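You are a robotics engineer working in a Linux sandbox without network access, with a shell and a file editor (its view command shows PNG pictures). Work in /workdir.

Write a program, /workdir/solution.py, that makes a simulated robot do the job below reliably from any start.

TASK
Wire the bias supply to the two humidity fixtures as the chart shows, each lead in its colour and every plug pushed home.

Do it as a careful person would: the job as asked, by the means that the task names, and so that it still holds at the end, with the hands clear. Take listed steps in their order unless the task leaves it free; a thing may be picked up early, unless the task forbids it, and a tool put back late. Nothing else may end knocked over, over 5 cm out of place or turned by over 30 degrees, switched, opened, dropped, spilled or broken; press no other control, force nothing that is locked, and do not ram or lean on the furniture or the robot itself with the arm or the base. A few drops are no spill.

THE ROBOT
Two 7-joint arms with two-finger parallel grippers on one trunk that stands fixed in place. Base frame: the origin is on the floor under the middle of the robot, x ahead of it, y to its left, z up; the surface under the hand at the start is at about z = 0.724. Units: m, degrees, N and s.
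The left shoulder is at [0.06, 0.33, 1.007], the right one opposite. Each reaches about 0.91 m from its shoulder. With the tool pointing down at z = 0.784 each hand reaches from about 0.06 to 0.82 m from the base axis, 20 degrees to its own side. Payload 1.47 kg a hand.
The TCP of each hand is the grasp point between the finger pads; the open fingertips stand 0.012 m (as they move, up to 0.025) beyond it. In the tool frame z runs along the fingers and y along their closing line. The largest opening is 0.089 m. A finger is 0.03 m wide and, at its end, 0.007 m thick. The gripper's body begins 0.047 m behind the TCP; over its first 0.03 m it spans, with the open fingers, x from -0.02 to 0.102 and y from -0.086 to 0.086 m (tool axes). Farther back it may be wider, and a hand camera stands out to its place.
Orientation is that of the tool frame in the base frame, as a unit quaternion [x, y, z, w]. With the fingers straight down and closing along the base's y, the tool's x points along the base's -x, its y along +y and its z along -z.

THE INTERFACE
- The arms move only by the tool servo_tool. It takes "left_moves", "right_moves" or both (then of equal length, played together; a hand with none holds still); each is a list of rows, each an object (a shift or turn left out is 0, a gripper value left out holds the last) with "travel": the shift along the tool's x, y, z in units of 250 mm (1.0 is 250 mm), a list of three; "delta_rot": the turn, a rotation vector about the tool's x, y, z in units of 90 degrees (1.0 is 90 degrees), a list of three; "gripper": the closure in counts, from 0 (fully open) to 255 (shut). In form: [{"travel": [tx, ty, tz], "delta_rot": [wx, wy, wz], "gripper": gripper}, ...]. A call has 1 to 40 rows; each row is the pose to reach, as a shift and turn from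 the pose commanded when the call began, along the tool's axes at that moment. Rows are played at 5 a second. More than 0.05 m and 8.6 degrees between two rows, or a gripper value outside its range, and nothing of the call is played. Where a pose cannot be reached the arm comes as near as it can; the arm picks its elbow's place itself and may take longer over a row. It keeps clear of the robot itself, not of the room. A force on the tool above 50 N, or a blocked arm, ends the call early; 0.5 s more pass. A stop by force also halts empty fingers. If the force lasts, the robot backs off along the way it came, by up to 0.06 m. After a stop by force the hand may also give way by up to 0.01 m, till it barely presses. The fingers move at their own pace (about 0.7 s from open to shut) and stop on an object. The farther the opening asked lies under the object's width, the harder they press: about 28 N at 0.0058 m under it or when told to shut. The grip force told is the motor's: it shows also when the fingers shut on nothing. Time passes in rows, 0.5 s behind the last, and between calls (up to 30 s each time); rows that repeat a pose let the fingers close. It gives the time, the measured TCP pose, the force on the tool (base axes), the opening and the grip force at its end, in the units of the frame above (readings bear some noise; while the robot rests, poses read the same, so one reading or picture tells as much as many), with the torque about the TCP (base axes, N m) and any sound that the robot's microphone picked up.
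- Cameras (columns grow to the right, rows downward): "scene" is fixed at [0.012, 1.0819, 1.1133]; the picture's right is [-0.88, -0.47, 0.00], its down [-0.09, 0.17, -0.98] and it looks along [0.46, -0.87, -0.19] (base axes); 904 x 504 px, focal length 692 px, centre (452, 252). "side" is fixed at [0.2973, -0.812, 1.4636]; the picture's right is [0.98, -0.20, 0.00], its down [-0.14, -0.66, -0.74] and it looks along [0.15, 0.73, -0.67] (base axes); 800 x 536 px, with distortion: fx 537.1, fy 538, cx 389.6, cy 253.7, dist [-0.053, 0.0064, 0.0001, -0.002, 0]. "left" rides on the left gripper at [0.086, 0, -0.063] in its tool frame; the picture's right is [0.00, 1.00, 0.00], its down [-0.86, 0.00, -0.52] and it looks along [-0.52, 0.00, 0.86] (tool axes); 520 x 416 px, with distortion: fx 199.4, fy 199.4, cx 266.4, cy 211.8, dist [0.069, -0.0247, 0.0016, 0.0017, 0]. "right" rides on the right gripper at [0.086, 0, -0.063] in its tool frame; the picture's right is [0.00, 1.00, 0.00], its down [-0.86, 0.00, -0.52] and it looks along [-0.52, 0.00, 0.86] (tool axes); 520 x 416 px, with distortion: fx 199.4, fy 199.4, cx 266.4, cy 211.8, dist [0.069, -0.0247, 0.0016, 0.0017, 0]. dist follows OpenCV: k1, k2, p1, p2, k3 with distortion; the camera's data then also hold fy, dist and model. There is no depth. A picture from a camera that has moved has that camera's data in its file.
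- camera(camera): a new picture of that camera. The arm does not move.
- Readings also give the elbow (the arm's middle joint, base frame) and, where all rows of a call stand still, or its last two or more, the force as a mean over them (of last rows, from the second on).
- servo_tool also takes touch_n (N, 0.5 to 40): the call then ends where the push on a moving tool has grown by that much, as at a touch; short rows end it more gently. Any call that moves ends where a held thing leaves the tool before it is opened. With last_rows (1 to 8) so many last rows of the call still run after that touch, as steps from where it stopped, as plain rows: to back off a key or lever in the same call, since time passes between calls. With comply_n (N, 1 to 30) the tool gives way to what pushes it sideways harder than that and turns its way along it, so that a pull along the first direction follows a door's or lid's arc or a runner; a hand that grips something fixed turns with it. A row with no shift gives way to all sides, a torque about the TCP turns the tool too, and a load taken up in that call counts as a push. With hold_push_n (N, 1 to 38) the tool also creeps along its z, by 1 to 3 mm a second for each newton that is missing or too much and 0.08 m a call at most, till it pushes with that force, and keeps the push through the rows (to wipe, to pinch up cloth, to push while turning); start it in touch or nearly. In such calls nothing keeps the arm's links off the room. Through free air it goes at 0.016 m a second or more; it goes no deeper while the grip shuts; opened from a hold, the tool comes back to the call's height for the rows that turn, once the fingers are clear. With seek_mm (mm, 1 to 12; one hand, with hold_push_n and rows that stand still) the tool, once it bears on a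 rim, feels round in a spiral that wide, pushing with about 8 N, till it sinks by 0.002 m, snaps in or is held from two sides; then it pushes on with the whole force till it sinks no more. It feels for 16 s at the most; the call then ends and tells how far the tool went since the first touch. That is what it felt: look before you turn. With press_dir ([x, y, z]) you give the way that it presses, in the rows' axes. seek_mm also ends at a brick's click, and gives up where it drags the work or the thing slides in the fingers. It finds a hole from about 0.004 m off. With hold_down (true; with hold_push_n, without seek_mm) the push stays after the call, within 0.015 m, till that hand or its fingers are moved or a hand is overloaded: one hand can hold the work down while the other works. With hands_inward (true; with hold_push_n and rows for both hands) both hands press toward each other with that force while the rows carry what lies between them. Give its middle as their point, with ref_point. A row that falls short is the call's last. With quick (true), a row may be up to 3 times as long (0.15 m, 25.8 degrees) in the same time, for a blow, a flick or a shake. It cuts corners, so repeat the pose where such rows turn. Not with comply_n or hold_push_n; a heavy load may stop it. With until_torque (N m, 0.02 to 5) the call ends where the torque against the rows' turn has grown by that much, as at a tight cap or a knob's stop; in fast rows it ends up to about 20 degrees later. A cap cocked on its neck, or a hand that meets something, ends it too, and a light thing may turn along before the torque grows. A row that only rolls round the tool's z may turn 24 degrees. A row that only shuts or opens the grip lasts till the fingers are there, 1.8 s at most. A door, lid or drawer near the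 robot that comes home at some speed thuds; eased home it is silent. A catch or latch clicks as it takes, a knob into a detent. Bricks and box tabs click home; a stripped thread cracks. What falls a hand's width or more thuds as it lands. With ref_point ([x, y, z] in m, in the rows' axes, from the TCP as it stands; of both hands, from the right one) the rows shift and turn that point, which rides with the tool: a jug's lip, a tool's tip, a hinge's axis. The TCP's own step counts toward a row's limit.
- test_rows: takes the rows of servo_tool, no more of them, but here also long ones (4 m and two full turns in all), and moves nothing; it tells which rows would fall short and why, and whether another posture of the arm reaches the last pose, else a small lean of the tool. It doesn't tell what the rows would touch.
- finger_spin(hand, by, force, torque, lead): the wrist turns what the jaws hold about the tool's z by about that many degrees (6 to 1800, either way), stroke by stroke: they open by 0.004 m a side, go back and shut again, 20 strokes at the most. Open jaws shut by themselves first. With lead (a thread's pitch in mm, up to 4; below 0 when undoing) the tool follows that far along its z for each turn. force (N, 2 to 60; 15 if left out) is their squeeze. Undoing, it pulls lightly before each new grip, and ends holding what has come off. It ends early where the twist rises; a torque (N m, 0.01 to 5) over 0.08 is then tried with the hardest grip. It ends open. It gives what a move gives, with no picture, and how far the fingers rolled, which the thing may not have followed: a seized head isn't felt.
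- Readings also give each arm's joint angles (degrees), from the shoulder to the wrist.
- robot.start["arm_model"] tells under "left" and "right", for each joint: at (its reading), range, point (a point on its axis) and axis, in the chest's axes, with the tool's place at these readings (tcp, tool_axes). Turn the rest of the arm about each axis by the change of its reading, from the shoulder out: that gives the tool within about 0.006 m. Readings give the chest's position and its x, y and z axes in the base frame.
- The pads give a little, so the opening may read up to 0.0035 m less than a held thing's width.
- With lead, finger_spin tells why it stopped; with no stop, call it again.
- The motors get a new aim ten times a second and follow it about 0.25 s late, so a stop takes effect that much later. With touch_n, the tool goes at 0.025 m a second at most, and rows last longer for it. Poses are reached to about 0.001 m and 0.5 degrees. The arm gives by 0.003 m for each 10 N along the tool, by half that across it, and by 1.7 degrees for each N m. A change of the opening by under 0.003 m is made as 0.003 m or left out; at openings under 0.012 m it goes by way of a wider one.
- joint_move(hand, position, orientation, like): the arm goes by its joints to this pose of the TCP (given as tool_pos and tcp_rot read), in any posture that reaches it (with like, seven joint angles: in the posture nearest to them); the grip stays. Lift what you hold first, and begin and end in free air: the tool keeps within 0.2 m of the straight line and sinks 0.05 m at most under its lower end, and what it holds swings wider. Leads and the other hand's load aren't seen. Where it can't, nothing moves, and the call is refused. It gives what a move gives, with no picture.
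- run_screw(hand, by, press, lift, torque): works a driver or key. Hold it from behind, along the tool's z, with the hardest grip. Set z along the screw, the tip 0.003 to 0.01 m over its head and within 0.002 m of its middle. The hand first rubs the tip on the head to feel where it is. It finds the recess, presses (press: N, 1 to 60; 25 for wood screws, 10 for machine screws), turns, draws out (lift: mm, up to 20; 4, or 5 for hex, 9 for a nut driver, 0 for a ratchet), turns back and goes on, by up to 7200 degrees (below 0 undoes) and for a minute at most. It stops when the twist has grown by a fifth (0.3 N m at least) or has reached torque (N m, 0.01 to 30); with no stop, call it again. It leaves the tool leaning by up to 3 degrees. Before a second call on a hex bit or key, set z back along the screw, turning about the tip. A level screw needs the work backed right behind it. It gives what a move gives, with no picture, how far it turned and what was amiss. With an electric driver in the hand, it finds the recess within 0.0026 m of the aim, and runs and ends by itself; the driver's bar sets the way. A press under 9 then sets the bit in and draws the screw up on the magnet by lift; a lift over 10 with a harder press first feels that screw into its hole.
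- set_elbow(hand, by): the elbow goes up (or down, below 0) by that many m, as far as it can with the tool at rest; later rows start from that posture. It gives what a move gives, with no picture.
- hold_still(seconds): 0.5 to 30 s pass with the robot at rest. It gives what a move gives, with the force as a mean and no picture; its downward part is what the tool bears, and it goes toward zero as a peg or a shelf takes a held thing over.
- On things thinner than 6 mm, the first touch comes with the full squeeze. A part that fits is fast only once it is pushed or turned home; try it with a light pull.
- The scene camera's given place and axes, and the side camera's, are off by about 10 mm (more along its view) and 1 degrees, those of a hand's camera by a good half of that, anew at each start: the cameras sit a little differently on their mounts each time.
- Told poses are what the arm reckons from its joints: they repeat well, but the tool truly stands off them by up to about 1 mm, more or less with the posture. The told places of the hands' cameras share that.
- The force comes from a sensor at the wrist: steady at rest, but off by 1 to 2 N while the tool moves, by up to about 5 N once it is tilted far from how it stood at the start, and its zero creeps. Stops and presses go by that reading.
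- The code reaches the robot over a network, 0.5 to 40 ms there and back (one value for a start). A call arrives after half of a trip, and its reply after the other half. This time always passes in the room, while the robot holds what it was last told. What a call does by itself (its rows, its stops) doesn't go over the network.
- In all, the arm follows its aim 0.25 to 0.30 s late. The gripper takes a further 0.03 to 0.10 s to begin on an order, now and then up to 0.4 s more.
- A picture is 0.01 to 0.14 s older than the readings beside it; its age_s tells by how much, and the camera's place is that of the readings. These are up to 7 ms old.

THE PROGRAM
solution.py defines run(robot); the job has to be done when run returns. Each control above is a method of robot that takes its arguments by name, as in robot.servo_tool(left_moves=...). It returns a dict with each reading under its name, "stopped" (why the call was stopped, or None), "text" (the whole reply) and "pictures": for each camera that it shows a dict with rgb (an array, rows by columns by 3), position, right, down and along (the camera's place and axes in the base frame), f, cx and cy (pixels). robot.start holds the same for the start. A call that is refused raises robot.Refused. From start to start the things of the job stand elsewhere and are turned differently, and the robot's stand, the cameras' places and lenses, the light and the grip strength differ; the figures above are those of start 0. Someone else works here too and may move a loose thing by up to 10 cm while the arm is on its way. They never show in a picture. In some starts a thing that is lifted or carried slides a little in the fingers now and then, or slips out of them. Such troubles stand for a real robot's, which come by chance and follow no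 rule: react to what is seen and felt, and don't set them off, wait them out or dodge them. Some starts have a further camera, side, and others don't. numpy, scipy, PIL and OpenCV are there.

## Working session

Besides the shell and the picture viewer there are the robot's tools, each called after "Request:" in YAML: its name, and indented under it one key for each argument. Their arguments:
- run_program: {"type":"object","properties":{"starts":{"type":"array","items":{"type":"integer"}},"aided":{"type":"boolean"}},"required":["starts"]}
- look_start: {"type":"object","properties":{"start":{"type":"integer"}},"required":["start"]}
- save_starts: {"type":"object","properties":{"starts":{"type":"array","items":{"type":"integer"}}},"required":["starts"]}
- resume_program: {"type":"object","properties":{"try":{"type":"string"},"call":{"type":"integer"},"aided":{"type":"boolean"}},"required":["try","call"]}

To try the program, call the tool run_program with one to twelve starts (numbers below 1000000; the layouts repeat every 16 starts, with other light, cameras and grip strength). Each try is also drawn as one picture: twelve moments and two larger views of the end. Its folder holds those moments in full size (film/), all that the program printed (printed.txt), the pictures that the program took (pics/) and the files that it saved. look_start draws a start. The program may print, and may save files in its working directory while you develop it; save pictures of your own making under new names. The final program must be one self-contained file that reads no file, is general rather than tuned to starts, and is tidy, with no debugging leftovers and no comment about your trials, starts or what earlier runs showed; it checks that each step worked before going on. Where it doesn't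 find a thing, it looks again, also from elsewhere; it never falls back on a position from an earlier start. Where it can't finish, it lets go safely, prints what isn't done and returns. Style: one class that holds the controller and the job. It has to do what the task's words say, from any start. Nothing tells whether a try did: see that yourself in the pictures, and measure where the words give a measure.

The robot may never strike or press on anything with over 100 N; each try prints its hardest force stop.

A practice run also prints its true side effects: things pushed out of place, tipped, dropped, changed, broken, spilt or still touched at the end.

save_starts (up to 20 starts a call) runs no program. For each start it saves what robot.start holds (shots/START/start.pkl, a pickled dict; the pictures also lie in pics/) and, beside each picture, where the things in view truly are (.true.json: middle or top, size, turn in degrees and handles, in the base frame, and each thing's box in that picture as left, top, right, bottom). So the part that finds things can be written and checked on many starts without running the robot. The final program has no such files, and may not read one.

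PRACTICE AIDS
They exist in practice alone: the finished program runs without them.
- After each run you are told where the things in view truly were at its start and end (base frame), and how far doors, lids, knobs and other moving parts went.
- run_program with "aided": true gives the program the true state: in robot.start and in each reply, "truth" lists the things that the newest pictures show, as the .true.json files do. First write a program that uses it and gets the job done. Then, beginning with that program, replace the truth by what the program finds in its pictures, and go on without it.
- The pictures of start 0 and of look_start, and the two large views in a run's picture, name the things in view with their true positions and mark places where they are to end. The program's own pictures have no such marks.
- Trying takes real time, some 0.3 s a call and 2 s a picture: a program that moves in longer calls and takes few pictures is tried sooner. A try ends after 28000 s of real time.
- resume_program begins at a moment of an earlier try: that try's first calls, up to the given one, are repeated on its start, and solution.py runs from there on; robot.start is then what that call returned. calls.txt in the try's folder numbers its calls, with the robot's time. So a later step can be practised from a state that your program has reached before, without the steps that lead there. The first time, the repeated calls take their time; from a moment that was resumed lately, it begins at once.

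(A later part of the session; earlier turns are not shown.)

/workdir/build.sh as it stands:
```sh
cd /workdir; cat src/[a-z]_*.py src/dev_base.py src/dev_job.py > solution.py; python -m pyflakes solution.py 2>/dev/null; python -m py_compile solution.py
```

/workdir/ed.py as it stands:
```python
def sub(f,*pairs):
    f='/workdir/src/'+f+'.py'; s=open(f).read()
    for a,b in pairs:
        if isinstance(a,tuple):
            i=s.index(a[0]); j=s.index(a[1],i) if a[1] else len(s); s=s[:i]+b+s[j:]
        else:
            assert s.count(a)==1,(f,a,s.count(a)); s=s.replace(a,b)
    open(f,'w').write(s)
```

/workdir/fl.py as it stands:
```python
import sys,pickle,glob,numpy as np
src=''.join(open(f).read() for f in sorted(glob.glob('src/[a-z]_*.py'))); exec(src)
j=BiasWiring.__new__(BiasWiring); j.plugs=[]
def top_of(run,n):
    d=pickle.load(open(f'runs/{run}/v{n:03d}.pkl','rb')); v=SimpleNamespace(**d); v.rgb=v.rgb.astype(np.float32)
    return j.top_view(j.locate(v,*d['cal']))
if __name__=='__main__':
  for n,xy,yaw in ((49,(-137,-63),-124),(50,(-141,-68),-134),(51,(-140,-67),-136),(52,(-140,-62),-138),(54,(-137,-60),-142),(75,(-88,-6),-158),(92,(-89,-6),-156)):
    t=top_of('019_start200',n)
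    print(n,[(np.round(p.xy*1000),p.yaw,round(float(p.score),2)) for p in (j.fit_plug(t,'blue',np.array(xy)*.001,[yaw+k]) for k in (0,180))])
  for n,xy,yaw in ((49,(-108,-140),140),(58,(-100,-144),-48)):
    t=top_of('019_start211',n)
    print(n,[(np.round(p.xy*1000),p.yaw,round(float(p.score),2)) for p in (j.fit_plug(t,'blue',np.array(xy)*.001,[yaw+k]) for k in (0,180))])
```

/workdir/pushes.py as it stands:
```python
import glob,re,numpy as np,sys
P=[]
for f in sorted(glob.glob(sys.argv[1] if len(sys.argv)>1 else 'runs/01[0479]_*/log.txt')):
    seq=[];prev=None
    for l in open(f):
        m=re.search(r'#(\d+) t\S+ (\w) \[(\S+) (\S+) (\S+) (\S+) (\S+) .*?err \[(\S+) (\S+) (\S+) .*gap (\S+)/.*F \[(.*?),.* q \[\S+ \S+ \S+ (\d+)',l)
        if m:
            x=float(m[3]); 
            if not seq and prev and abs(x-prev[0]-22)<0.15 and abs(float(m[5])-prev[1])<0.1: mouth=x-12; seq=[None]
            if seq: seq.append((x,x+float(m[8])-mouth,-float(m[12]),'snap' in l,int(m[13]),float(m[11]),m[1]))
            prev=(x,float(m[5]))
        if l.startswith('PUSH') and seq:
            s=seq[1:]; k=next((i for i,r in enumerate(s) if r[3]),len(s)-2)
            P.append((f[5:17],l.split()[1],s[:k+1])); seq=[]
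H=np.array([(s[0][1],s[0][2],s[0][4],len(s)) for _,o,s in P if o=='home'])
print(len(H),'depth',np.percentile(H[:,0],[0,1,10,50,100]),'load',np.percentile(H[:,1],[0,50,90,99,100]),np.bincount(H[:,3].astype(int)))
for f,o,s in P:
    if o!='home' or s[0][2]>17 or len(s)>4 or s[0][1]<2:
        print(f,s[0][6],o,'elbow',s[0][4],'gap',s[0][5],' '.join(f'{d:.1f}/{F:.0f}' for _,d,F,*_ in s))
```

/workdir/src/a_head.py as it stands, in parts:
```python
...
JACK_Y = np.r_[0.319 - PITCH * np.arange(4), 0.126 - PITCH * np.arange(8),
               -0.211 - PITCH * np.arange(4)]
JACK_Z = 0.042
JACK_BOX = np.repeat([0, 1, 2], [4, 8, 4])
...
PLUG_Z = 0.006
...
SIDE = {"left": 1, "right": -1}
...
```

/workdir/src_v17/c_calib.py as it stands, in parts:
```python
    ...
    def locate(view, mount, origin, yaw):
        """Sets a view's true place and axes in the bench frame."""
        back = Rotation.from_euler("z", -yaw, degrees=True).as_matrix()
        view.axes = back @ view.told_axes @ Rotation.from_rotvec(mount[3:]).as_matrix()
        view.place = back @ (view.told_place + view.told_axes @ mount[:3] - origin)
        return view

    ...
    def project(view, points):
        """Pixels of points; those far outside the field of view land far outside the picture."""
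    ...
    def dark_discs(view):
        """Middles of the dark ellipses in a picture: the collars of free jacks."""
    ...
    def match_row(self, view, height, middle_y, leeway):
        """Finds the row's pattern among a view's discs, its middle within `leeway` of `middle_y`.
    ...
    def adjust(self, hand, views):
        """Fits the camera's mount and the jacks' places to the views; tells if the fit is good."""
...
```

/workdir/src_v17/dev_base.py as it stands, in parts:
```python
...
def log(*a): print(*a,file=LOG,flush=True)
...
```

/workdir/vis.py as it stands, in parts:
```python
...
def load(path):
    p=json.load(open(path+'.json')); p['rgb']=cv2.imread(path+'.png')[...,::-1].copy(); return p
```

```bash
cd /workdir; python sm.py 021 | cut -c1-330; cat runs/021_*/printed.txt; grep -n "passed its limit\|blocked" runs/021_*/log.txt | cut -c1-300
```

```text
== 021_start224
yel>A3 S25:A3(-97,257,22)c58 pull S27:5(-147,253,46)c0 pull S28:5(-147,248,44)c0 pull S29:A3(-233,207,30)c0 stuck PUTDOWN S31:5(-177,110,-76)c0 home S33:A3(-252,172,88)c0 home True
END 16 real 1301.496 847.6 pulls 8 grip 28 outs 0
== 021_start225
bla>A2 S22:2(-54,126,24)c0 nopull home LOST:A2:30 S30:A2(-81,195,62)c157 HOIST <#149 pop> home S32:A2(-158,271,58)c61 missed home True
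END 16 real 1161.616 747.5 pulls 3 grip 26 outs 0
== 021_start226
blu>A4 S22:6(-95,14,0)c0 missed missed missed PUTDOWN S26:A4(-103,86,46)c0 pull S27:A4(-123,75,54)c0 <#146 stopped in row 5 (left hand): the held thing left the tool; the commanded pose is now the> PUTDOWN S28:6(-198,-28,-32)c61 pull S29:6(-217,-3,-28)c35 pull S30:6(-233,27,-16)c0 missed missed missed PUTDOWN S34:6(-203,-15,-4)c
yel>3 S67:3(-113,-144,-2)c0 pull S68:B1(-166,-271,-26)c0 home S70:3(-187,-106,80)c5 missed stuck PUTDOWN S73:3(-204,-97,42)c0 home True
END 16 real 2078.370 1247.4 pulls 9 grip 28 outs 0
== 021_start228
bla>A2 LOST:2:28 S28:2(-116,133,16)c150 pull S29:2(-175,108,8)c0 home S30:A2(-124,196,54)c0 home True
red>A1 S34:A1(-138,406,-26)c0 home S36:1(-184,299,-90)c0 PUTDOWN S37:1(-200,205,-46)c0 missed missed home True
blu>4 S49:B2(-32,-222,6)c1901 pull S50:B2(-240,-255,-40)c0 home S52:4(-44,-131,16)c1045 pull S53:4(-44,-124,14)c1208 pull S54:4(-45,-120,18)c1241 HOIST <#473 pop> home LOST:4:60 S60:4(-210,-70,18)c0 HOIST <#506 pop> home S63:4(-151,-187,-110)c48 pull S64:4(-162,-180,-116)c28 pull S65:4(-198,-90,-136)c0 home True
END 16 real 1806.287 1044.0 pulls 9 grip 28 outs 0
== 021_start229
blu>A4 S36:A4(-49,73,-4)c510 pull S37:6(-54,17,-4)c0 home S38:A4(-99,100,54)c0 PICKFAIL S39:A4(-96,98,44)c9 PICKFAIL S40:A4(-93,94,42)c3 pull S41:A4(-116,80,50)c0 home True
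yel>A3 S42:5(-67,252,-8)c10 pull S43:5(-68,258,0)c16 pull S44:5(-66,261,-4)c46 pull S45:5(-82,274,-18)c12 PUTDOWN S46:A3(-59,308,-8)c0 home S47:5(-75,266,2)c163 nopull HOIST <#292 pop> home S48:5(-236,105,-118)c0 home True
END 16 real 1568.557 969.5 pulls 8 grip 28 outs 0
== 021_start231
bla>A2 S20:2(-72,135,-16)c0 home S21:A2(-46,190,28)c0 nopull HOIST <#91 pop> home S23:A2(-149,240,60)c0 home True
yel>A3 S26:A3(-84,287,-32)c0 pull S28:A3(-132,345,-40)c0 missed home S30:5(-177,260,-72)c0 missed home True
red>A1 S32:A1(-172,357,4)c0 home S34:1(-138,285,-52)c0 missed stuck PUTDOWN S37:1(-203,208,-44)c0 home True
END 16 real 1456.563 894.3 pulls 3 grip 26 outs 0
== 021_start232
red>A1 S22:1(27,403,-8)c0 pull S25:1(-75,355,-34)c0 home S27:A1(4,401,50)c0 pull S28:A1(-105,301,42)c0 missed home True
red>7 S38:7(-60,-18,2)c123 pull S40:B3(-117,-70,14)c65 pull S43:B3(-121,-65,20)c117 pull S44:7(-285,-110,6)c55 nopull home S45:B3(-170,-96,76)c14 pull S46:B3(-177,-141,62)c13 home True
END 16 real 1328.563 855.0 pulls 9 grip 28 outs 1
== 021_start233
yel>3 S22:B1(-189,-212,22)c93 pull S23:B1(-190,-220,18)c109 pull S24:B1(-189,-219,20)c112 pull S25:B1(-190,-219,20)c120 home S27:3(-206,-149,70)c0 home True
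blu>4 S28:4(-105,-138,-12)c147 pull S29:B2(-159,-185,-32)c26 pull <#187 stopped in row 2 (right hand): the force on the tool passed its limit at 50 N (the reading> S30:B2(-216,-157,-20)c0 home S32:4(-205,-96,76)c0 home True
blu>A4 S35:6(-124,18,-10)c0 pull S36:6(-144,28,-6)c0 home S37:A4(-107,81,6)c803 pull S38:A4(-173,24,8)c1085 pull S39:A4(-195,5,10)c1134 HOIST <#326 pop> home S40:A4(-194,87,58)c0 home True
bla>A2 LOST:A2:50 S50:A2(-107,172,12)c261 pull S51:2(-151,39,-4)c0 pull S52:2(-197,45,2)c0 home S53:A2(-173,180,76)c0 home True
END 16 real 1395.355 925.1 pulls 12 grip 28 outs 3
== 021_start234
bla>A2 S24:2(-60,124,-6)c0 home S25:A2(-49,177,28)c0 missed stuck PUTDOWN S28:A2(-196,208,50)c36 home True
blu>4 S44:B2(-80,-210,6)c0 pull S45:4(-106,-163,24)c29 pull S46:4(-119,-165,20)c0 pull S47:4(-122,-164,20)c0 pull S48:B2(-142,-256,2)c21 pull S49:B2(-176,-268,-8)c0 home S50:4(-132,-161,40)c0 PUTDOWN S51:4(-133,-161,40)c0 PUTDOWN S52:4(-133,-160,38)c0 HOIST <#469 pop> home S54:4(-176,-123,60)c0 home True
END 16 real 1590.698 995.6 pulls 9 grip 26 outs 5
== 021_start237
yel>A3 S31:5(-51,209,10)c0 pull S32:5(-67,208,12)c0 pull S33:5(-68,208,14)c0 pull S34:A3(-61,264,10)c66 pull S35:A3(-225,244,10)c0 home S36:5(-169,174,-50)c154 pull S37:5(-235,209,-100)c0 home True
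END 16 real 1458.991 890.2 pulls 10 grip 28 outs 0
== 021_start239
END 16 real 1296.668 814.6 pulls 8 grip 28 outs 0
== 021_start240
END 16 real 1169.819 793.5 pulls 6 grip 28 outs 1
runs/021_start233/log.txt:202:  #187 t308.1 r [-200.7 -160.9 22.0 -14.0 0.0 0.0] err [-2.1 0.6 3.9 -0.2 -0.6 -0.0] gap 20.4/0 F [-0.6, -0.3, 1.1] q [-90, 5, 95, 162, -14, 20, -138]  stopped in row 2 (right hand): the force on the tool passed its limit at 50 N (the reading 
```

```bash
cd /workdir && python sm.py 021 | grep -A1 start226 | tail -1 | cut -c300-900; sed -n '199,205p' runs/021_start233/log.txt | cut -c1-230; python pushes.py 'runs/021_start226/log.txt'; python - <<'E'
import pickle,cv2,numpy as np
ims=[]
for run,ns in (('021_start226',(23,24,25,31,32,33,35,36,71,72)),('021_start231',(29,31,35,36)),('021_start228',(38,39)),('021_start234',(26,27))):
    for n in ns:
        d=pickle.load(open(f'runs/{run}/v{n:03d}.pkl','rb')); im=d['rgb'][::-1,::-1,::-1]; c=int(520-d['lens'][0,2])
        im=cv2.resize(im[50:230,c-65:c+65],None,fx=2,fy=2,interpolation=cv2.INTER_CUBIC); cv2.putText(im,f'{run[-3:]}:{n}',(0,14),0,0.5,(255,255,255)); ims.append(im)
cv2.imwrite('my/r.png',np.vstack([np.hstack(ims[k:k+6]) for k in (0,6,12)]))
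E
```

```text
sed PUTDOWN S34:6(-203,-15,-4)c21 missed missed missed PUTDOWN S38:A4(-121,41,46)c0 home S40:6(-208,-75,-76)c0 missed missed missed PUTDOWN S44:6(-201,101,-20)c0 missed stuck PUTDOWN S47:6(-207,101,-20)c0 missed stuck PUTDOWN S50:6(-215,101,-18)c0 HOIST <#333 pop> home S52:6(-188,96,-32)c0 missed missed home True
SEEN 29 blue->B2 at [-159.0, -185.0] -32 crowd 26 cord 51
PULL ('right', -1, 0.03, '[-200.7 -160.9 25.0 -14.0]', '[-56.4 20.5]') 0.2
  #186 t305.4 r [-200.7 -160.9 75.0 -14.0 0.0 0.0] err [-0.1 0.4 0.1 0.3 -0.1 -0.2] gap 20.4/0 F [-0.3, -0.1, 0.3] q [-116, 22, 119, 159, -33, 36, -125]   
  #187 t308.1 r [-200.7 -160.9 22.0 -14.0 0.0 0.0] err [-2.1 0.6 3.9 -0.2 -0.6 -0.0] gap 20.4/0 F [-0.6, -0.3, 1.1] q [-90, 5, 95, 162, -14, 20, -138]  stopped in row 2 (right hand): the force on the tool passed its limit at 50 N 
  #188 t308.9 r [-202.8 -160.3 26.4 -14.2 -0.6 -0.0] err [-0.1 -0.0 -0.5 0.0 0.0 0.0] gap 20.4/0 F [-0.5, -0.4, 0.6] q [-90, 5, 95, 162, -14, 20, -138]   
  #189 t310.0 r [-202.8 -160.3 26.3 -14.2 -0.6 -0.0] err [-0.1 -0.0 -0.3 0.0 0.0 0.0] gap 2.8/28 F [-0.3, -0.5, 0.0] q [-90, 5, 95, 162, -14, 20, -138]   
  #190 t311.6 r [-202.8 -160.3 34.3 -14.2 -0.6 -0.0] err [-1.0 -0.5 -0.9 0.0 0.0 0.0] gap 2.8/27 F [0.1, -0.4, 0.0] q [-100, 9, 103, 161, -22, 23, -133]   
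17 depth [ 7.7    7.764  8.16   9.2   10.5  ] load [3.7   6.3   8.2   9.508 9.7  ] [ 0  0  0 10  3  4]
021_start226 77 home elbow 99 gap 11.9 8.7/8 9.4/13 10.7/21 11.2/28 15.3/31
021_start226 94 home elbow 122 gap 11.9 8.4/8 9.7/14 11.1/24 11.5/32 16.9/32
021_start226 111 missed elbow 68 gap 11.9 0.1/16
021_start226 116 missed elbow 77 gap 11.9 0.4/14
021_start226 121 missed elbow 62 gap 11.9 0.6/16
021_start226 180 missed elbow 68 gap 11.9 2.5/16
021_start226 185 missed elbow 78 gap 11.9 1.7/14
021_start226 190 missed elbow 62 gap 11.9 2.1/18
021_start226 207 missed elbow 68 gap 12.9 1.6/18
021_start226 212 missed elbow 77 gap 12.2 1.8/14
021_start226 217 missed elbow 62 gap 12.2 1.6/14
021_start226 234 home elbow 116 gap 11.9 8.2/7 8.8/16 9.2/26 10.1/33 19.4/25
021_start226 254 missed elbow 68 gap 11.9 1.7/19
021_start226 259 missed elbow 77 gap 11.9 0.5/18
021_start226 264 missed elbow 62 gap 11.9 0.4/18
021_start226 281 missed elbow 68 gap 11.9 2.7/17
021_start226 286 stuck elbow 77 gap 11.9 3.9/14 9.0/11 11.0/17 11.1/25 12.6/30 14.8/35 20.9/30
021_start226 309 missed elbow 68 gap 11.9 2.7/14
021_start226 314 stuck elbow 77 gap 11.9 3.2/14 7.5/15 7.5/22 7.5/30 9.1/35 19.7/22
021_start226 348 missed elbow 109 gap 88.7 11.6/1 -24.4/1 -25.2/1 -25.1/1 124.8/0 124.2/1 124.4/1 134.8/17
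021_start226 362 missed elbow 77 gap 12.2 1.7/14 2.1/21
021_start226 368 home elbow 62 gap 11.9 9.1/6 11.0/11 11.9/18 13.0/24 16.8/23
021_start226 593 missed elbow 95 gap 11.9 1.8/18
021_start226 598 stuck elbow 101 gap 11.9 6.6/10 7.1/16 7.0/24 7.1/33 20.3/19
```

View /workdir/my/r.png

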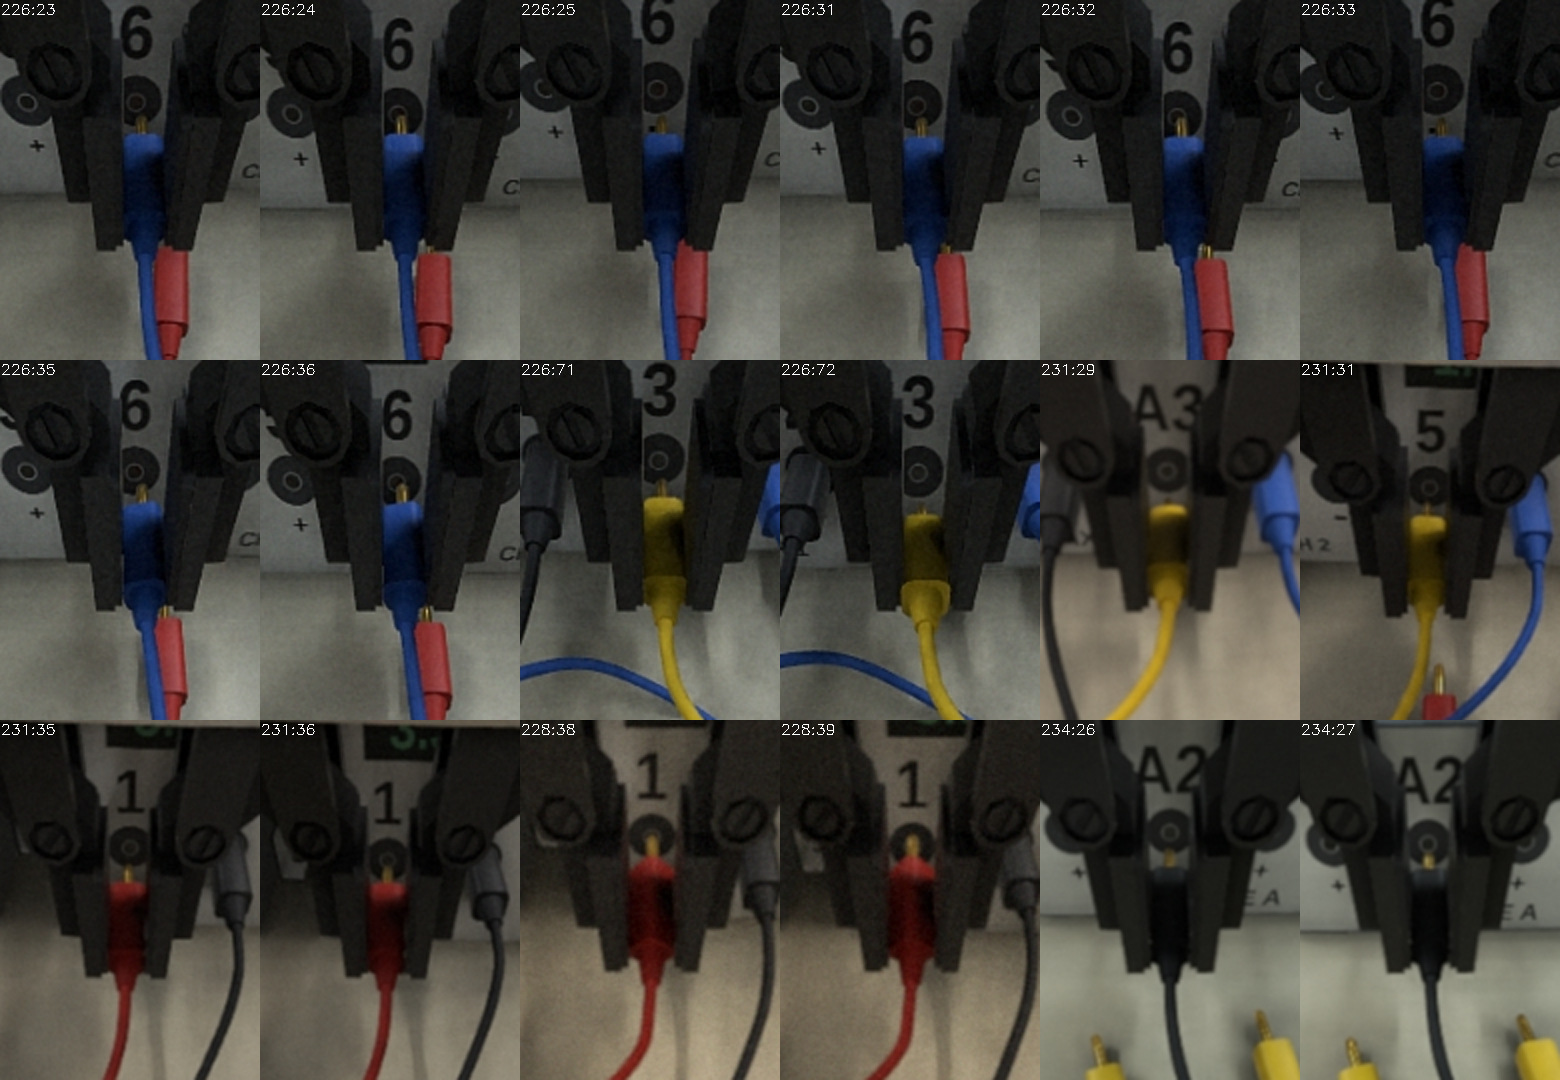

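```bash
cd /workdir && grep "adjust" runs/021_start226/log.txt | cut -c1-200; grep -E "#(110|111|115|116|121|179|180|185|190|207|254|259|281|286|287|309|356|357|361|362|367|368|369) " runs/021_start226/log.txt | cut -c1-175; python - <<'E'
import glob,re,numpy as np
R=[]
for f in sorted(glob.glob('runs/0[12][0479]_*/log.txt')+glob.glob('runs/021_*/log.txt')):
    prev=None;first=None
    for l in open(f):
        m=re.search(r'#(\d+) t\S+ (\w) \[(\S+) (\S+) (\S+) (\S+) (\S+) .*?err \[(\S+) (\S+) (\S+) .*gap (\S+)/.*F \[(.*?), (.*?), (.*?)\]',l)
        if m:
            x=float(m[3])
            if prev and abs(x-prev[0]-22)<0.15 and abs(float(m[5])-prev[1])<0.1: first=(float(m[4]),prev[2],float(m[13]),m[2])
            if 'snap' in l and first: R.append((f[5:17],first[3],first[0],float(m[4])+float(m[9])-first[0],float(m[13]))); first=None
            prev=(x,float(m[5]),float(m[9]))
for h in 'lr':
    A=np.array([r[2:] for r in R if r[1]==h])
    for lo,hi in ((-330,-200),(-130,-80),(-60,-40),(-20,20),(50,130),(200,330)):
        k=(A[:,0]>lo)&(A[:,0]<hi)
        if k.any(): print(h,lo,k.sum(),np.round([A[k,1].mean(),A[k,1].std(),A[k,1].min(),A[k,1].max(),A[k,2].mean()],2))
print([(r[1],round(r[2]),round(r[3],1)) for r in R if '226' in r[0]])
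E
```

```text
adjust left True [15, 11, 12, 9, 9, 8, 6] [15, 10, 9, 0, 6, 7, 6] mount [5.7 3.8 4.6] origin [574.0 -66.0 712.3] 4.79
adjust right True [12, 10, 12, 8, 8, 8, 0] [12, 10, 12, 8, 8, 8, 4] mount [-3.4 4.0 0.4] origin [574.5 -65.0 712.2] 5.3
  #110 t143.4 l [-46.0 -53.9 62.5 0.0 0.0 0.0] err [-0.0 -0.2 -0.1 -0.4 0.0 0.1] gap 11.9/28 F [-0.3, 0.6, -0.4] q [10, 66, 58, 73, -56, 70, -106]   
  #111 t144.8 l [-24.0 -53.9 62.5 0.0 0.0 0.0] err [-11.9 -3.2 -1.3 -0.8 -1.2 0.4] gap 11.9/28 F [-16.0, 5.5, 2.8] q [12, 68, 57, 68, -54, 72, -109]   
  #115 t148.9 l [-48.9 -53.9 60.3 0.0 8.0 0.0] err [-0.7 -0.5 0.0 0.2 -0.2 -0.2] gap 11.9/28 F [-0.0, 0.6, -0.6] q [9, 62, 56, 81, -63, 64, -98]   
  #116 t150.3 l [-26.9 -53.9 60.3 0.0 8.0 0.0] err [-11.6 -2.7 -1.0 -0.3 -0.8 0.3] gap 11.9/28 F [-14.4, 4.6, 2.2] q [10, 64, 56, 77, -62, 65, -101]   
  #121 t155.8 l [-22.7 -53.9 61.5 0.0 -4.0 0.0] err [-11.4 -3.2 -0.7 -0.2 -1.3 0.3] gap 11.9/28 F [-16.5, 5.3, 3.0] q [13, 70, 58, 62, -51, 75, -112]   
  #179 t279.9 l [-46.0 -53.9 62.9 0.0 0.0 0.0] err [0.3 -0.1 0.5 -0.2 -0.0 -0.1] gap 11.9/28 F [-0.4, 0.4, -0.8] q [9, 66, 58, 73, -56, 70, -106]   
  #180 t281.3 l [-24.0 -53.9 62.9 0.0 0.0 0.0] err [-9.5 0.1 -1.2 0.3 -0.7 0.8] gap 11.9/28 F [-16.4, 9.9, 3.4] q [12, 68, 57, 68, -55, 72, -108]   
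  #185 t285.8 l [-26.9 -53.9 60.7 0.0 8.0 0.0] err [-10.3 -2.2 -0.4 -0.2 -0.5 0.0] gap 11.9/28 F [-14.4, 3.8, 3.0] q [10, 63, 55, 78, -61, 64, -101]   
  #190 t290.7 l [-22.7 -53.9 61.9 0.0 -4.0 0.0] err [-9.9 -0.2 1.4 0.3 -1.1 0.8] gap 11.9/28 F [-18.4, 10.2, 6.6] q [13, 70, 58, 62, -52, 76, -112]   
  #207 t346.1 l [-24.0 -53.9 65.0 0.0 0.0 0.0] err [-10.4 -0.4 0.0 0.0 -1.1 0.6] gap 12.9/28 F [-18.4, 10.8, 4.4] q [11, 68, 58, 68, -55, 73, -108]   
  #254 t447.2 l [-24.0 -53.9 62.9 0.0 0.0 0.0] err [-10.3 0.6 -0.6 0.0 -1.1 0.7] gap 11.9/28 F [-18.7, 10.5, 4.2] q [11, 68, 58, 68, -55, 72, -109]   
  #259 t452.7 l [-26.9 -53.9 60.7 0.0 8.0 0.0] err [-11.5 -2.8 -1.4 -0.3 -0.9 0.1] gap 11.9/28 F [-17.5, 4.0, 2.6] q [10, 63, 55, 77, -61, 65, -101]   
  #281 t512.8 l [-24.0 -53.9 62.3 0.0 0.0 0.0] err [-9.3 -0.2 0.8 0.0 -0.6 0.4] gap 11.9/28 F [-17.0, 8.9, 5.8] q [12, 67, 56, 68, -54, 71, -109]   
  #286 t517.5 l [-26.9 -53.9 60.1 0.0 8.0 0.0] err [-8.1 0.4 -1.0 -0.0 -0.9 0.7] gap 11.9/28 F [-14.3, 8.3, 3.4] q [11, 63, 53, 77, -60, 65, -102]   
  #287 t518.5 l [-20.9 -50.6 63.7 0.0 8.6 0.0] err [-9.0 -1.7 -4.5 -0.4 -1.1 -0.1] gap 11.9/28 F [-11.2, 0.1, -4.0] q [10, 63, 53, 77, -60, 63, -102]   
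  #309 t578.4 l [-24.0 -53.9 62.5 0.0 0.0 0.0] err [-9.3 -2.2 -0.9 -0.4 -1.0 0.2] gap 11.9/28 F [-14.5, 3.8, 2.6] q [12, 67, 55, 68, -52, 70, -110]   
  #356 t677.6 l [-46.0 -53.9 63.4 0.0 0.0 0.0] err [0.3 0.0 0.2 -0.2 -0.2 0.0] gap 13.3/28 F [-0.6, -0.0, -0.2] q [11, 64, 55, 73, -52, 68, -107]   
  #357 t679.0 l [-24.0 -53.9 63.4 0.0 0.0 0.0] err [-11.3 -2.2 -1.1 -0.1 -0.7 0.1] gap 12.9/28 F [-17.4, 4.4, 2.3] q [12, 66, 54, 69, -52, 70, -109]   
  #361 t682.3 l [-49.0 -53.9 61.2 0.0 8.0 0.0] err [0.2 -0.3 0.3 0.1 0.0 0.2] gap 12.9/28 F [-0.8, 0.4, 0.1] q [11, 60, 52, 81, -58, 62, -100]   
  #362 t683.7 l [-27.0 -53.9 61.2 0.0 8.0 0.0] err [-10.3 -2.2 -1.9 -0.4 -0.9 0.4] gap 12.2/28 F [-14.1, 2.7, 1.4] q [12, 62, 51, 77, -57, 63, -102]   
  #367 t688.2 l [-44.6 -53.9 62.4 0.0 -4.0 0.0] err [-0.5 -0.4 0.2 0.1 0.1 0.1] gap 12.2/29 F [-1.1, 0.4, -0.4] q [12, 67, 56, 69, -50, 71, -110]   
  #368 t689.6 l [-22.6 -53.9 62.4 0.0 -4.0 0.0] err [-2.9 1.3 -2.4 0.2 -0.3 0.4] gap 11.9/28 F [-5.8, 4.4, -0.4] q [14, 69, 54, 62, -49, 74, -113]   
  #369 t690.6 l [-16.6 -52.3 64.4 0.0 -3.4 0.0] err [-7.0 0.1 -4.2 0.0 -0.8 0.2] gap 11.9/28 F [-11.2, 3.9, -1.7] q [14, 69, 54, 62, -49, 74, -114]   
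l -60 7 [ 0.36  0.78 -0.6   1.9   1.49]
l -20 11 [-0.04  0.57 -0.7   1.3   2.47]
l 50 103 [-0.12  0.39 -0.8   1.1   1.79]
l 200 200 [-0.15  0.38 -1.1   1.1   1.06]
r -330 231 [-0.23  0.36 -1.2   0.7   0.14]
r -130 114 [-0.26  0.37 -1.6   0.5  -0.51]
r -60 54 [-0.24  0.29 -1.    0.3  -1.01]
r -20 102 [-0.25  0.38 -1.1   1.1  -1.3 ]
r 50 71 [-0.23  0.37 -1.    1.1  -1.58]
r 200 36 [-0.19  0.29 -1.    0.3  -1.89]
[('l', 90, 0.9), ('l', 283, 1.1), ('l', 211, 0.8), ('l', 211, 1.0), ('l', -54, 1.9), ('l', 247, 0.6), ('l', -18, 1.3), ('l', 126, 0.8), ('l', 319, 0.2), ('r', 18, -0.4), ('r', -247, 0.0), ('r', -90, -0.2), ('r', -283, 0.1), ('r', -211, 0.2), ('l', 54, 1.1), ('r', -126, -0.2), ('r', -319, 0.2)]
```

```bash
cd /workdir && grep -h adjust runs/01[0479]_*/log.txt runs/021_*/log.txt | python -c "
import sys,re
for l in sys.stdin:
    a,b=[eval(x) for x in re.findall(r'\[[\d, ]+\]',l)[:2]]
    if sum(max(0,x-y) for x,y in zip(a,b))>3 or 'False' in l: print(l[:150].strip())"; sed -n 1,17p runs/021_start226/log.txt | grep -v view | cut -c1-200; cat > cal2.py <<'E'
from fl import *
def views_of(run,hand):
    vs=[]
    for n in range(30):
        d=pickle.load(open(f'runs/{run}/v{n:03d}.pkl','rb'))
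        if d['hand']==hand and d['jacks'] is None:
            v=SimpleNamespace(**d); v.rgb=v.rgb.astype(np.float32); j.locate(v,*d['cal']); v.discs=j.dark_discs(v); vs.append(v)
    return vs
def calib(run,hand):
    vs=views_of(run,hand); k=max(i for i,v in enumerate(vs) if not np.any(v.cal[1])); vs=vs[k:]
    j.arms={hand:SimpleNamespace(origin=vs[1].cal[1],yaw=vs[1].cal[2],mount=np.zeros(6),jacks=None,aim=np.zeros(6))}
    vs[0].pairs=j.match_row(vs[0],0.76,-0.12,0.2).pairs
    for v in vs[1:]:
        r=j.match_row(v,JACK_Z,0,0.03); v.pairs=r.pairs if r else []
    first=[list(v.pairs) for v in vs]
    ok=j.adjust(hand,vs); return ok,j.arms[hand],vs,first
if __name__=='__main__':
  for hand in SIDE:
    ok,a,vs,first=calib('021_start226',hand); print(ok,a.mount.round(4),a.origin.round(4),a.yaw,vs[0].lens.round(1).tolist(),vs[0].dist,vs[0].rgb.shape)
    for v,p in zip(vs,first):
        if p and hand=='left':
            k,d=np.transpose(sorted(p)); r=j.project(j.locate(v,a.mount,a.origin,a.yaw),a.jacks[k])-v.discs[d]; print(k[0],np.round(r.T,1).tolist())
E
python cal2.py
```

```text
adjust left True [15, 11, 12, 9, 9, 8, 6] [15, 10, 9, 0, 6, 7, 6] mount [5.7 3.8 4.6] origin [574.0 -66.0 712.3] 4.79
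  #1 t3.4 rest left 1 q [-95, 50, 109, 124, -47, 80, -128]
  #2 t7.8 rest right -1 q [-120, 50, 109, 124, -47, 81, -127]
  #3 t10.2 l [440.0 40.0 930.0 0.0 18.0 0.0] err [-0.3 -0.5 0.6 0.1 -0.1 -0.1] gap 88.7/0 F [0.4, 0.3, -0.3] q [-54, 26, 101, 130, -50, 54, -104]   
  #6 t12.9 l [-110.0 260.0 150.0 -15.0 18.0 0.0] err [-0.1 0.2 -0.5 0.1 0.2 -0.3] gap 88.7/0 F [0.2, -0.2, -0.1] q [-84, 42, 106, 149, -69, 47, -117]   
  #9 t15.7 l [-110.0 180.0 150.0 5.0 12.0 -22.0] err [0.0 -0.0 0.3 -0.1 0.2 0.2] gap 88.7/0 F [0.2, 0.2, -0.2] q [-71, 42, 94, 145, -66, 30, -99]   
  #12 t18.5 l [-110.0 120.0 150.0 5.0 12.0 22.0] err [0.5 0.7 -0.3 -0.0 -0.2 0.2] gap 88.7/0 F [0.5, 0.1, -0.2] q [-7, 36, 64, 107, -51, 83, -90]   
  #15 t21.5 l [-100.0 80.0 140.0 35.0 15.0 0.0] err [-0.3 -0.2 -0.0 -0.0 0.2 0.1] gap 88.7/0 F [0.1, 0.2, -0.2] q [-10, 32, 63, 112, -51, 63, -62]   
  #18 t24.5 l [-70.0 50.0 110.0 0.0 0.0 0.0] err [0.6 -0.2 -0.0 0.1 -0.2 0.1] gap 88.7/0 F [0.2, -0.5, -0.1] q [-13, 50, 66, 101, -51, 65, -104]   
  #21 t27.1 l [-70.0 220.0 110.0 0.0 0.0 0.0] err [-0.4 -0.2 -0.0 0.1 -0.0 -0.2] gap 88.7/0 F [0.3, -0.2, -0.4] q [-49, 40, 78, 126, -50, 56, -115]   
adjust left True [15, 11, 12, 9, 9, 8, 6] [15, 10, 9, 0, 6, 7, 6] mount [5.7 3.8 4.6] origin [574.0 -66.0 712.3] 4.79
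True [ 0.0057  0.0038  0.0046  0.0175 -0.0097  0.0158] [ 0.574  -0.066   0.7123] 4.788126881864564 [[199.4, 0.0, 266.4], [0.0, 199.4, 211.8], [0.0, 0.0, 1.0]] [ 0.069  -0.0247  0.0016  0.0017  0.    ] (416, 520, 3)
0 [[-0.4, -0.2, -0.1, -0.0, 0.3, 0.4, 0.5, 0.5, 0.6, 0.6, 0.6, 0.7, 0.3, 0.2, 0.3], [0.1, 0.1, 0.0, 0.0, -0.0, -0.1, -0.0, 0.0, -0.0, 0.1, 0.1, 0.0, 0.1, 0.2, 0.1]]
0 [[-0.6, -0.3, -0.2, -0.2, -0.2, -0.1, -0.3, -0.3, -0.5, -0.6, -0.8], [-0.9, -0.9, -0.8, -0.7, -0.7, -0.7, -0.5, -0.5, -0.2, -0.2, -0.1]]
0 [[-0.1, -0.0, -0.0, 0.1, 0.1, 0.1, 0.1, 0.2, 0.2, 0.1, -0.3, -0.0], [-1.7, -1.2, -1.0, -0.9, -0.8, -0.7, -0.7, -0.7, -0.5, -0.5, -0.3, -0.4]]
0 [[0.0, 0.1, 0.1, 0.1, 0.1, 0.1, -0.1, -0.4, -1.3], [1.9, 1.8, 1.8, 1.8, 1.7, 1.6, 1.7, 1.8, 2.2]]
1 [[-0.1, -0.1, -0.3, -0.3, -0.2, -0.2, -0.1, 0.1, 0.1], [1.3, 1.2, 1.2, 0.9, 0.9, 0.8, 0.7, 0.6, 0.6]]
2 [[0.4, 0.2, -0.1, -0.1, -0.2, -0.3, -0.7, -1.0], [-0.5, -0.3, -0.3, -0.2, -0.1, -0.1, 0.1, 0.2]]
1 [[0.3, 0.4, 0.3, 0.6, 0.5, 0.4], [-0.0, 0.1, 0.1, -0.1, -0.0, 0.1]]
True [-0.0034  0.004   0.0004  0.009  -0.0039  0.0093] [ 0.5745 -0.065   0.7122] 5.29717197534972 [[199.4, 0.0, 266.4], [0.0, 199.4, 211.8], [0.0, 0.0, 1.0]] [ 0.069  -0.0247  0.0016  0.0017  0.    ] (416, 520, 3)
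```

```bash
cd /workdir && cat > cal3.py <<'E'
from cal2 import *
import cal2
ok,a,vs,first=calib('021_start226','left')
for drop in range(7):
    for v,p in zip(vs,first): v.pairs=list(p)
    sub=[v for i,v in enumerate(vs) if i!=drop]; a.mount=np.zeros(6)
    ok=j.adjust('left',sub); out=[]
    for v,p in zip(vs,first):
        k,d=np.transpose(sorted(p)); r=j.project(j.locate(v,a.mount,a.origin,a.yaw),a.jacks[k])-v.discs[d]; out.append(round(float(np.sqrt((r**2).sum(1).mean())),2))
    print(drop,ok,out,(a.mount*1000).round(1),a.origin.round(4),round(a.yaw,2))
R=[]
for run in sorted(glob.glob('runs/021_*')+glob.glob('runs/019_*')):
  for hand in SIDE:
    ok,a,vs,first=calib(run[5:],hand); out=[]
    for v,p in zip(vs,first):
      if p:
        k,d=np.transpose(sorted(p)); r=j.project(j.locate(v,a.mount,a.origin,a.yaw),a.jacks[k])-v.discs[d]; out.append(np.median(np.linalg.norm(r,axis=1)))
    R.append((round(max(out),2),run[-3:],hand[0]))
print([(float(a),b,c) for a,b,c in sorted(R)[::-1][:8]],sorted(R)[len(R)//2])
E
python cal3.py
```

```text
0 False [3.74, 4.3, 4.32, 4.5, 4.64, 4.9, 6.5] [0. 0. 0. 0. 0. 0.] [ 0.574  -0.066   0.7123] 4.79
1 False [3.74, 4.3, 4.32, 4.5, 4.64, 4.9, 6.5] [0. 0. 0. 0. 0. 0.] [ 0.574  -0.066   0.7123] 4.79
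2 False [3.74, 4.3, 4.32, 4.5, 4.64, 4.9, 6.5] [0. 0. 0. 0. 0. 0.] [ 0.574  -0.066   0.7123] 4.79
3 True [0.42, 0.56, 0.99, 2.32, 0.84, 0.55, 0.49] [ 4.7  3.3  4.6 17.1 -9.9 16.6] [ 0.5738 -0.067   0.7122] 4.71
4 False [3.53, 4.01, 4.45, 3.53, 3.98, 4.67, 5.72] [0. 0. 0. 0. 0. 0.] [ 0.5738 -0.067   0.7122] 4.71
5 False [3.53, 4.01, 4.45, 3.53, 3.98, 4.67, 5.72] [0. 0. 0. 0. 0. 0.] [ 0.5738 -0.067   0.7122] 4.71
6 False [3.53, 4.01, 4.45, 3.53, 3.98, 4.67, 5.72] [0. 0. 0. 0. 0. 0.] [ 0.5738 -0.067   0.7122] 4.71
[(1.8, '226', 'l'), (0.55, '200', 'r'), (0.5, '207', 'r'), (0.47, '208', 'r'), (0.46, '213', 'l'), (0.45, '221', 'r'), (0.42, '240', 'r'), (0.38, '225', 'l')] (np.float64(0.24), '226', 'r')
```

```bash
cd /workdir && cat > cal4.py <<'E'
from cal2 import *
from itertools import combinations
ok,a,vs,first=calib('021_start226','left')
J=np.c_[np.zeros(16),JACK_Y,np.full(16,JACK_Z)]
def res(x,i):
    k,d=np.transpose(sorted(first[i])); return j.project(j.locate(vs[i],x[:6],x[6:9],x[9]),J+np.c_[np.zeros((16,2)),x[10]*JACK_Y])[k]-vs[i].discs[d]
x0=np.r_[a.mount,a.origin,a.yaw,0]
for n in (7,6,5,4):
  out=[]
  for S in combinations(range(7),n):
    r=least_squares(lambda x:np.concatenate([res(x,i).ravel() for i in S]+[x[:3]/.02,x[10:]/.005]),x0,x_scale='jac')
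    out.append((round(float(np.sqrt((r.fun**2).mean())),2),S,[round(float(np.sqrt((res(r.x,i)**2).mean())),2) for i in range(7)],(r.x[:9]*1000).round(1).tolist(),round(float(r.x[9]),2)))
  for o in sorted(out)[:2]: print(*o)
for v in vs: print(np.round((v.told_place-(lambda p:p)(Rotation.from_euler('z',v.cal[2],degrees=True).apply(v.tool[:3])+v.cal[1]))@v.told_axes*1000,2),end=' ')
E
python cal4.py; ls runs/021_start226/pics | head -20 | tr '\n' ' '; cat runs/021_start226/pics/0{05,14}_left.json 2>/dev/null | tr -d ' \n' | cut -c1-900
```

```text
0.65 (0, 1, 2, 3, 4, 5, 6) [0.4, 0.71, 0.56, 1.04, 0.8, 0.45, 0.32] [6.7, 4.2, 4.7, 17.8, -9.9, 15.6, 574.1, -64.8, 712.3] 4.76
0.49 (0, 1, 2, 4, 5, 6) [0.32, 0.41, 0.66, 1.64, 0.64, 0.39, 0.39] [5.0, 3.3, 4.8, 17.1, -10.1, 17.0, 573.8, -66.7, 712.0] 4.66
0.55 (0, 1, 2, 3, 5, 6) [0.35, 0.75, 0.2, 0.96, 1.51, 0.37, 0.37] [9.2, 3.7, 4.7, 17.7, -10.9, 16.6, 573.5, -62.7, 712.0] 4.71
0.34 (0, 1, 4, 5, 6) [0.29, 0.31, 1.27, 1.88, 0.38, 0.38, 0.33] [2.5, 2.5, 3.1, 9.3, -9.0, 16.5, 573.6, -69.0, 714.0] 4.68
0.38 (0, 1, 2, 5, 6) [0.33, 0.46, 0.23, 1.37, 1.41, 0.33, 0.57] [7.7, 2.8, 4.0, 16.2, -11.6, 17.5, 572.8, -64.4, 712.5] 4.6
0.22 (0, 1, 2, 5) [0.21, 0.24, 0.18, 1.68, 2.12, 0.1, 1.67] [10.3, -0.5, 4.2, 8.5, -17.1, 24.7, 571.0, -63.6, 711.4] 4.12
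0.24 (0, 2, 5, 6) [0.15, 1.12, 0.22, 1.08, 1.75, 0.26, 0.23] [7.7, 1.0, 4.1, 16.8, -7.4, 13.5, 571.8, -63.5, 711.1] 4.95
[ -0.35 -40.4  -98.31] [ -0.16 -40.14 -98.51] [-6.000e-02 -4.027e+01 -9.837e+01] [ -0.12 -40.79 -98.8 ] [-4.000e-02 -4.018e+01 -9.871e+01] [ -0.56 -40.37 -98.41] [ -0.39 -40.37 -98.55] 000_left.json 000_left.png 000_right.json 000_right.png 000_scene.json 000_scene.png 000_side.json 000_side.png 006_left.json 006_left.png 010_left.json 010_left.png 013_left.json 013_left.png 017_left.json 017_left.png 020_left.json 020_left.png 024_left.json 024_left.png 
```

```bash
cd /workdir && cat > cal5.py <<'E'
from cal2 import *
import copy,re
ok,a,vs,first=calib('021_start226','left')
J=np.c_[np.zeros(16),JACK_Y,np.full(16,JACK_Z)]
Q=np.array([eval(re.search(r'q (\[.*?\])',l)[1]) for l in open('runs/021_start226/log.txt').read().split('\n')[2:16:2]],float)
M=pickle.load(open('shots/0/start.pkl','rb'))['arm_model']['left']
def axes(q):
    R=np.eye(3);t=np.zeros(3);o=[]
    for k in range(7):
        p=R@np.array(M['point'][k])+t; ax=R@np.array(M['axis'][k]); o.append((p+[0,0,1.007],ax))
        D=Rotation.from_rotvec(ax*np.radians(q[k]-M['at'][k])).as_matrix(); R=D@R; t=D@(t-p)+p
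    return o
AX=[axes(q) for q in Q]
def res(x,i,mode):
    v=copy.copy(vs[i]); e=x[11:]; P=J+np.c_[np.zeros((16,2)),x[10]*JACK_Y]
    if mode=='lens': v.lens=v.lens+[[e[0],0,e[1]],[0,e[0]+e[3],e[2]],[0,0,0]]; v.dist=v.dist+[e[4]/100,0,0,0,0]
    if mode=='f': v.lens=v.lens+[[e[0],0,0],[0,e[0],0],[0,0,0]]
    if mode=='box': P=P+np.r_[e[:3],0,0,0,e[3:6]].reshape(3,3)[JACK_BOX]/1000
    if mode=='joint':
        for (p,ax),d in zip(AX[i],e):
            D=Rotation.from_rotvec(ax*np.radians(d)).as_matrix(); v.told_axes=D@v.told_axes; v.told_place=D@(v.told_place-p)+p
    k,d=np.transpose(sorted(first[i])); return j.project(j.locate(v,x[:6],x[6:9],x[9]),P)[k]-v.discs[d]
x0=np.r_[a.mount,a.origin,a.yaw,0,np.zeros(6)]
for mode in ('f','lens','box','joint'):
    r=least_squares(lambda x:np.concatenate([res(x,i,mode).ravel() for i in range(7)]+[x[:3]/.02,x[10:11]/.005,x[11:]*.1]),x0,x_scale='jac')
    print(mode,round(float(np.sqrt((r.fun**2).mean())),2),(r.x[:9]*1000).round(1).tolist(),round(float(r.x[9]),2),r.x[10:].round(3))
E
python cal5.py
```

```text
f 0.63 [6.7, 4.4, 4.0, 18.0, -10.2, 15.3, 574.4, -64.9, 712.2] 4.79 [0.004 0.828 0.    0.    0.    0.    0.   ]
lens 0.61 [6.3, 4.1, 5.6, 7.9, -9.6, 14.6, 573.9, -64.9, 711.8] 4.85 [ 0.005 -0.275 -0.26   2.396  0.022  0.043  0.   ]
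box 0.62 [6.6, 4.3, 4.6, 17.8, -9.4, 14.9, 574.3, -64.9, 712.2] 4.96 [ 0.005  0.553  0.211  0.043  0.372 -2.424 -0.159]
joint 0.13 [5.5, 1.0, 5.0, 6.2, -9.9, 3.8, 591.9, -39.9, 712.3] 7.85 [ 2.000e-03 -2.795e+00 -1.960e-01  3.400e-02  2.790e-01 -1.320e-01
 -4.500e-02]
```

```bash
cd /workdir && python - <<'E'
import glob,re,numpy as np
R=[]
for f in sorted(glob.glob('runs/01[479]_*/log.txt')+glob.glob('runs/021_*/log.txt')):
    for l in open(f):
        m=re.search(r'#(\d+) t\S+ (\w) \[(\S+) (\S+) 22.0 .*?err \[(\S+) (\S+) (\S+) .*F \[(.*?), (.*?), (.*?)\]',l)
        if m: R.append((22+float(m[7]),'stopped' in l,float(m[10])))
R=np.array(R); print(len(R),R[:,1].mean(),np.percentile(R[R[:,1]>0,0],[0,2,10,50,90,98]),np.percentile(R[R[:,1]==0][:,[0,2]],[0,10,50,100],axis=0).T if (R[:,1]==0).any() else '')
E
```

```text
380 1.0 [24.6   24.9   25.2   25.7   28.8   30.852] 
```

```bash
cd /workdir && python - <<'E'
from ed import sub
sub('a_head',
 (('# Tries at a jack:','\n\n\ndef heading'),
  '''# Tries at a jack: how many mm to aim off it, to the arm's own side and up, and the hand's tilt.
INSERT_TRIES = ((0, 0, 0), (0.5, 3, 8), (1, -3.5, -4), (2, 0, 0), (-2, 0, 0))'''))
sub('e_handle',
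 ('''        A plug that misses is likely tilted in the fingers, so the next tries tilt the hand.
''','''        A plug that misses is likely tilted in the fingers, or else the arm stands a little off.
'''),
 ('''        for rise, tilt in INSERT_TRIES:
            tip = (overhang, 0.0, PLUG_Z - grasp[2] + rise)
''','''        for aside, up, tilt in INSERT_TRIES:
            tip = (overhang, -0.001 * aside * SIDE[hand], PLUG_Z - grasp[2] - 0.001 * up)
'''))
sub('f_free',('FINGERTIP, yaw), -0.003)','FINGERTIP, yaw), -0.002)'))
E
sh build.sh; awk 'length>100{print FILENAME":"FNR}' src/[a-z]_*.py; python mock.py 0.2 014_100 2>&1 | tail -1
```

```text
014_100 10
```

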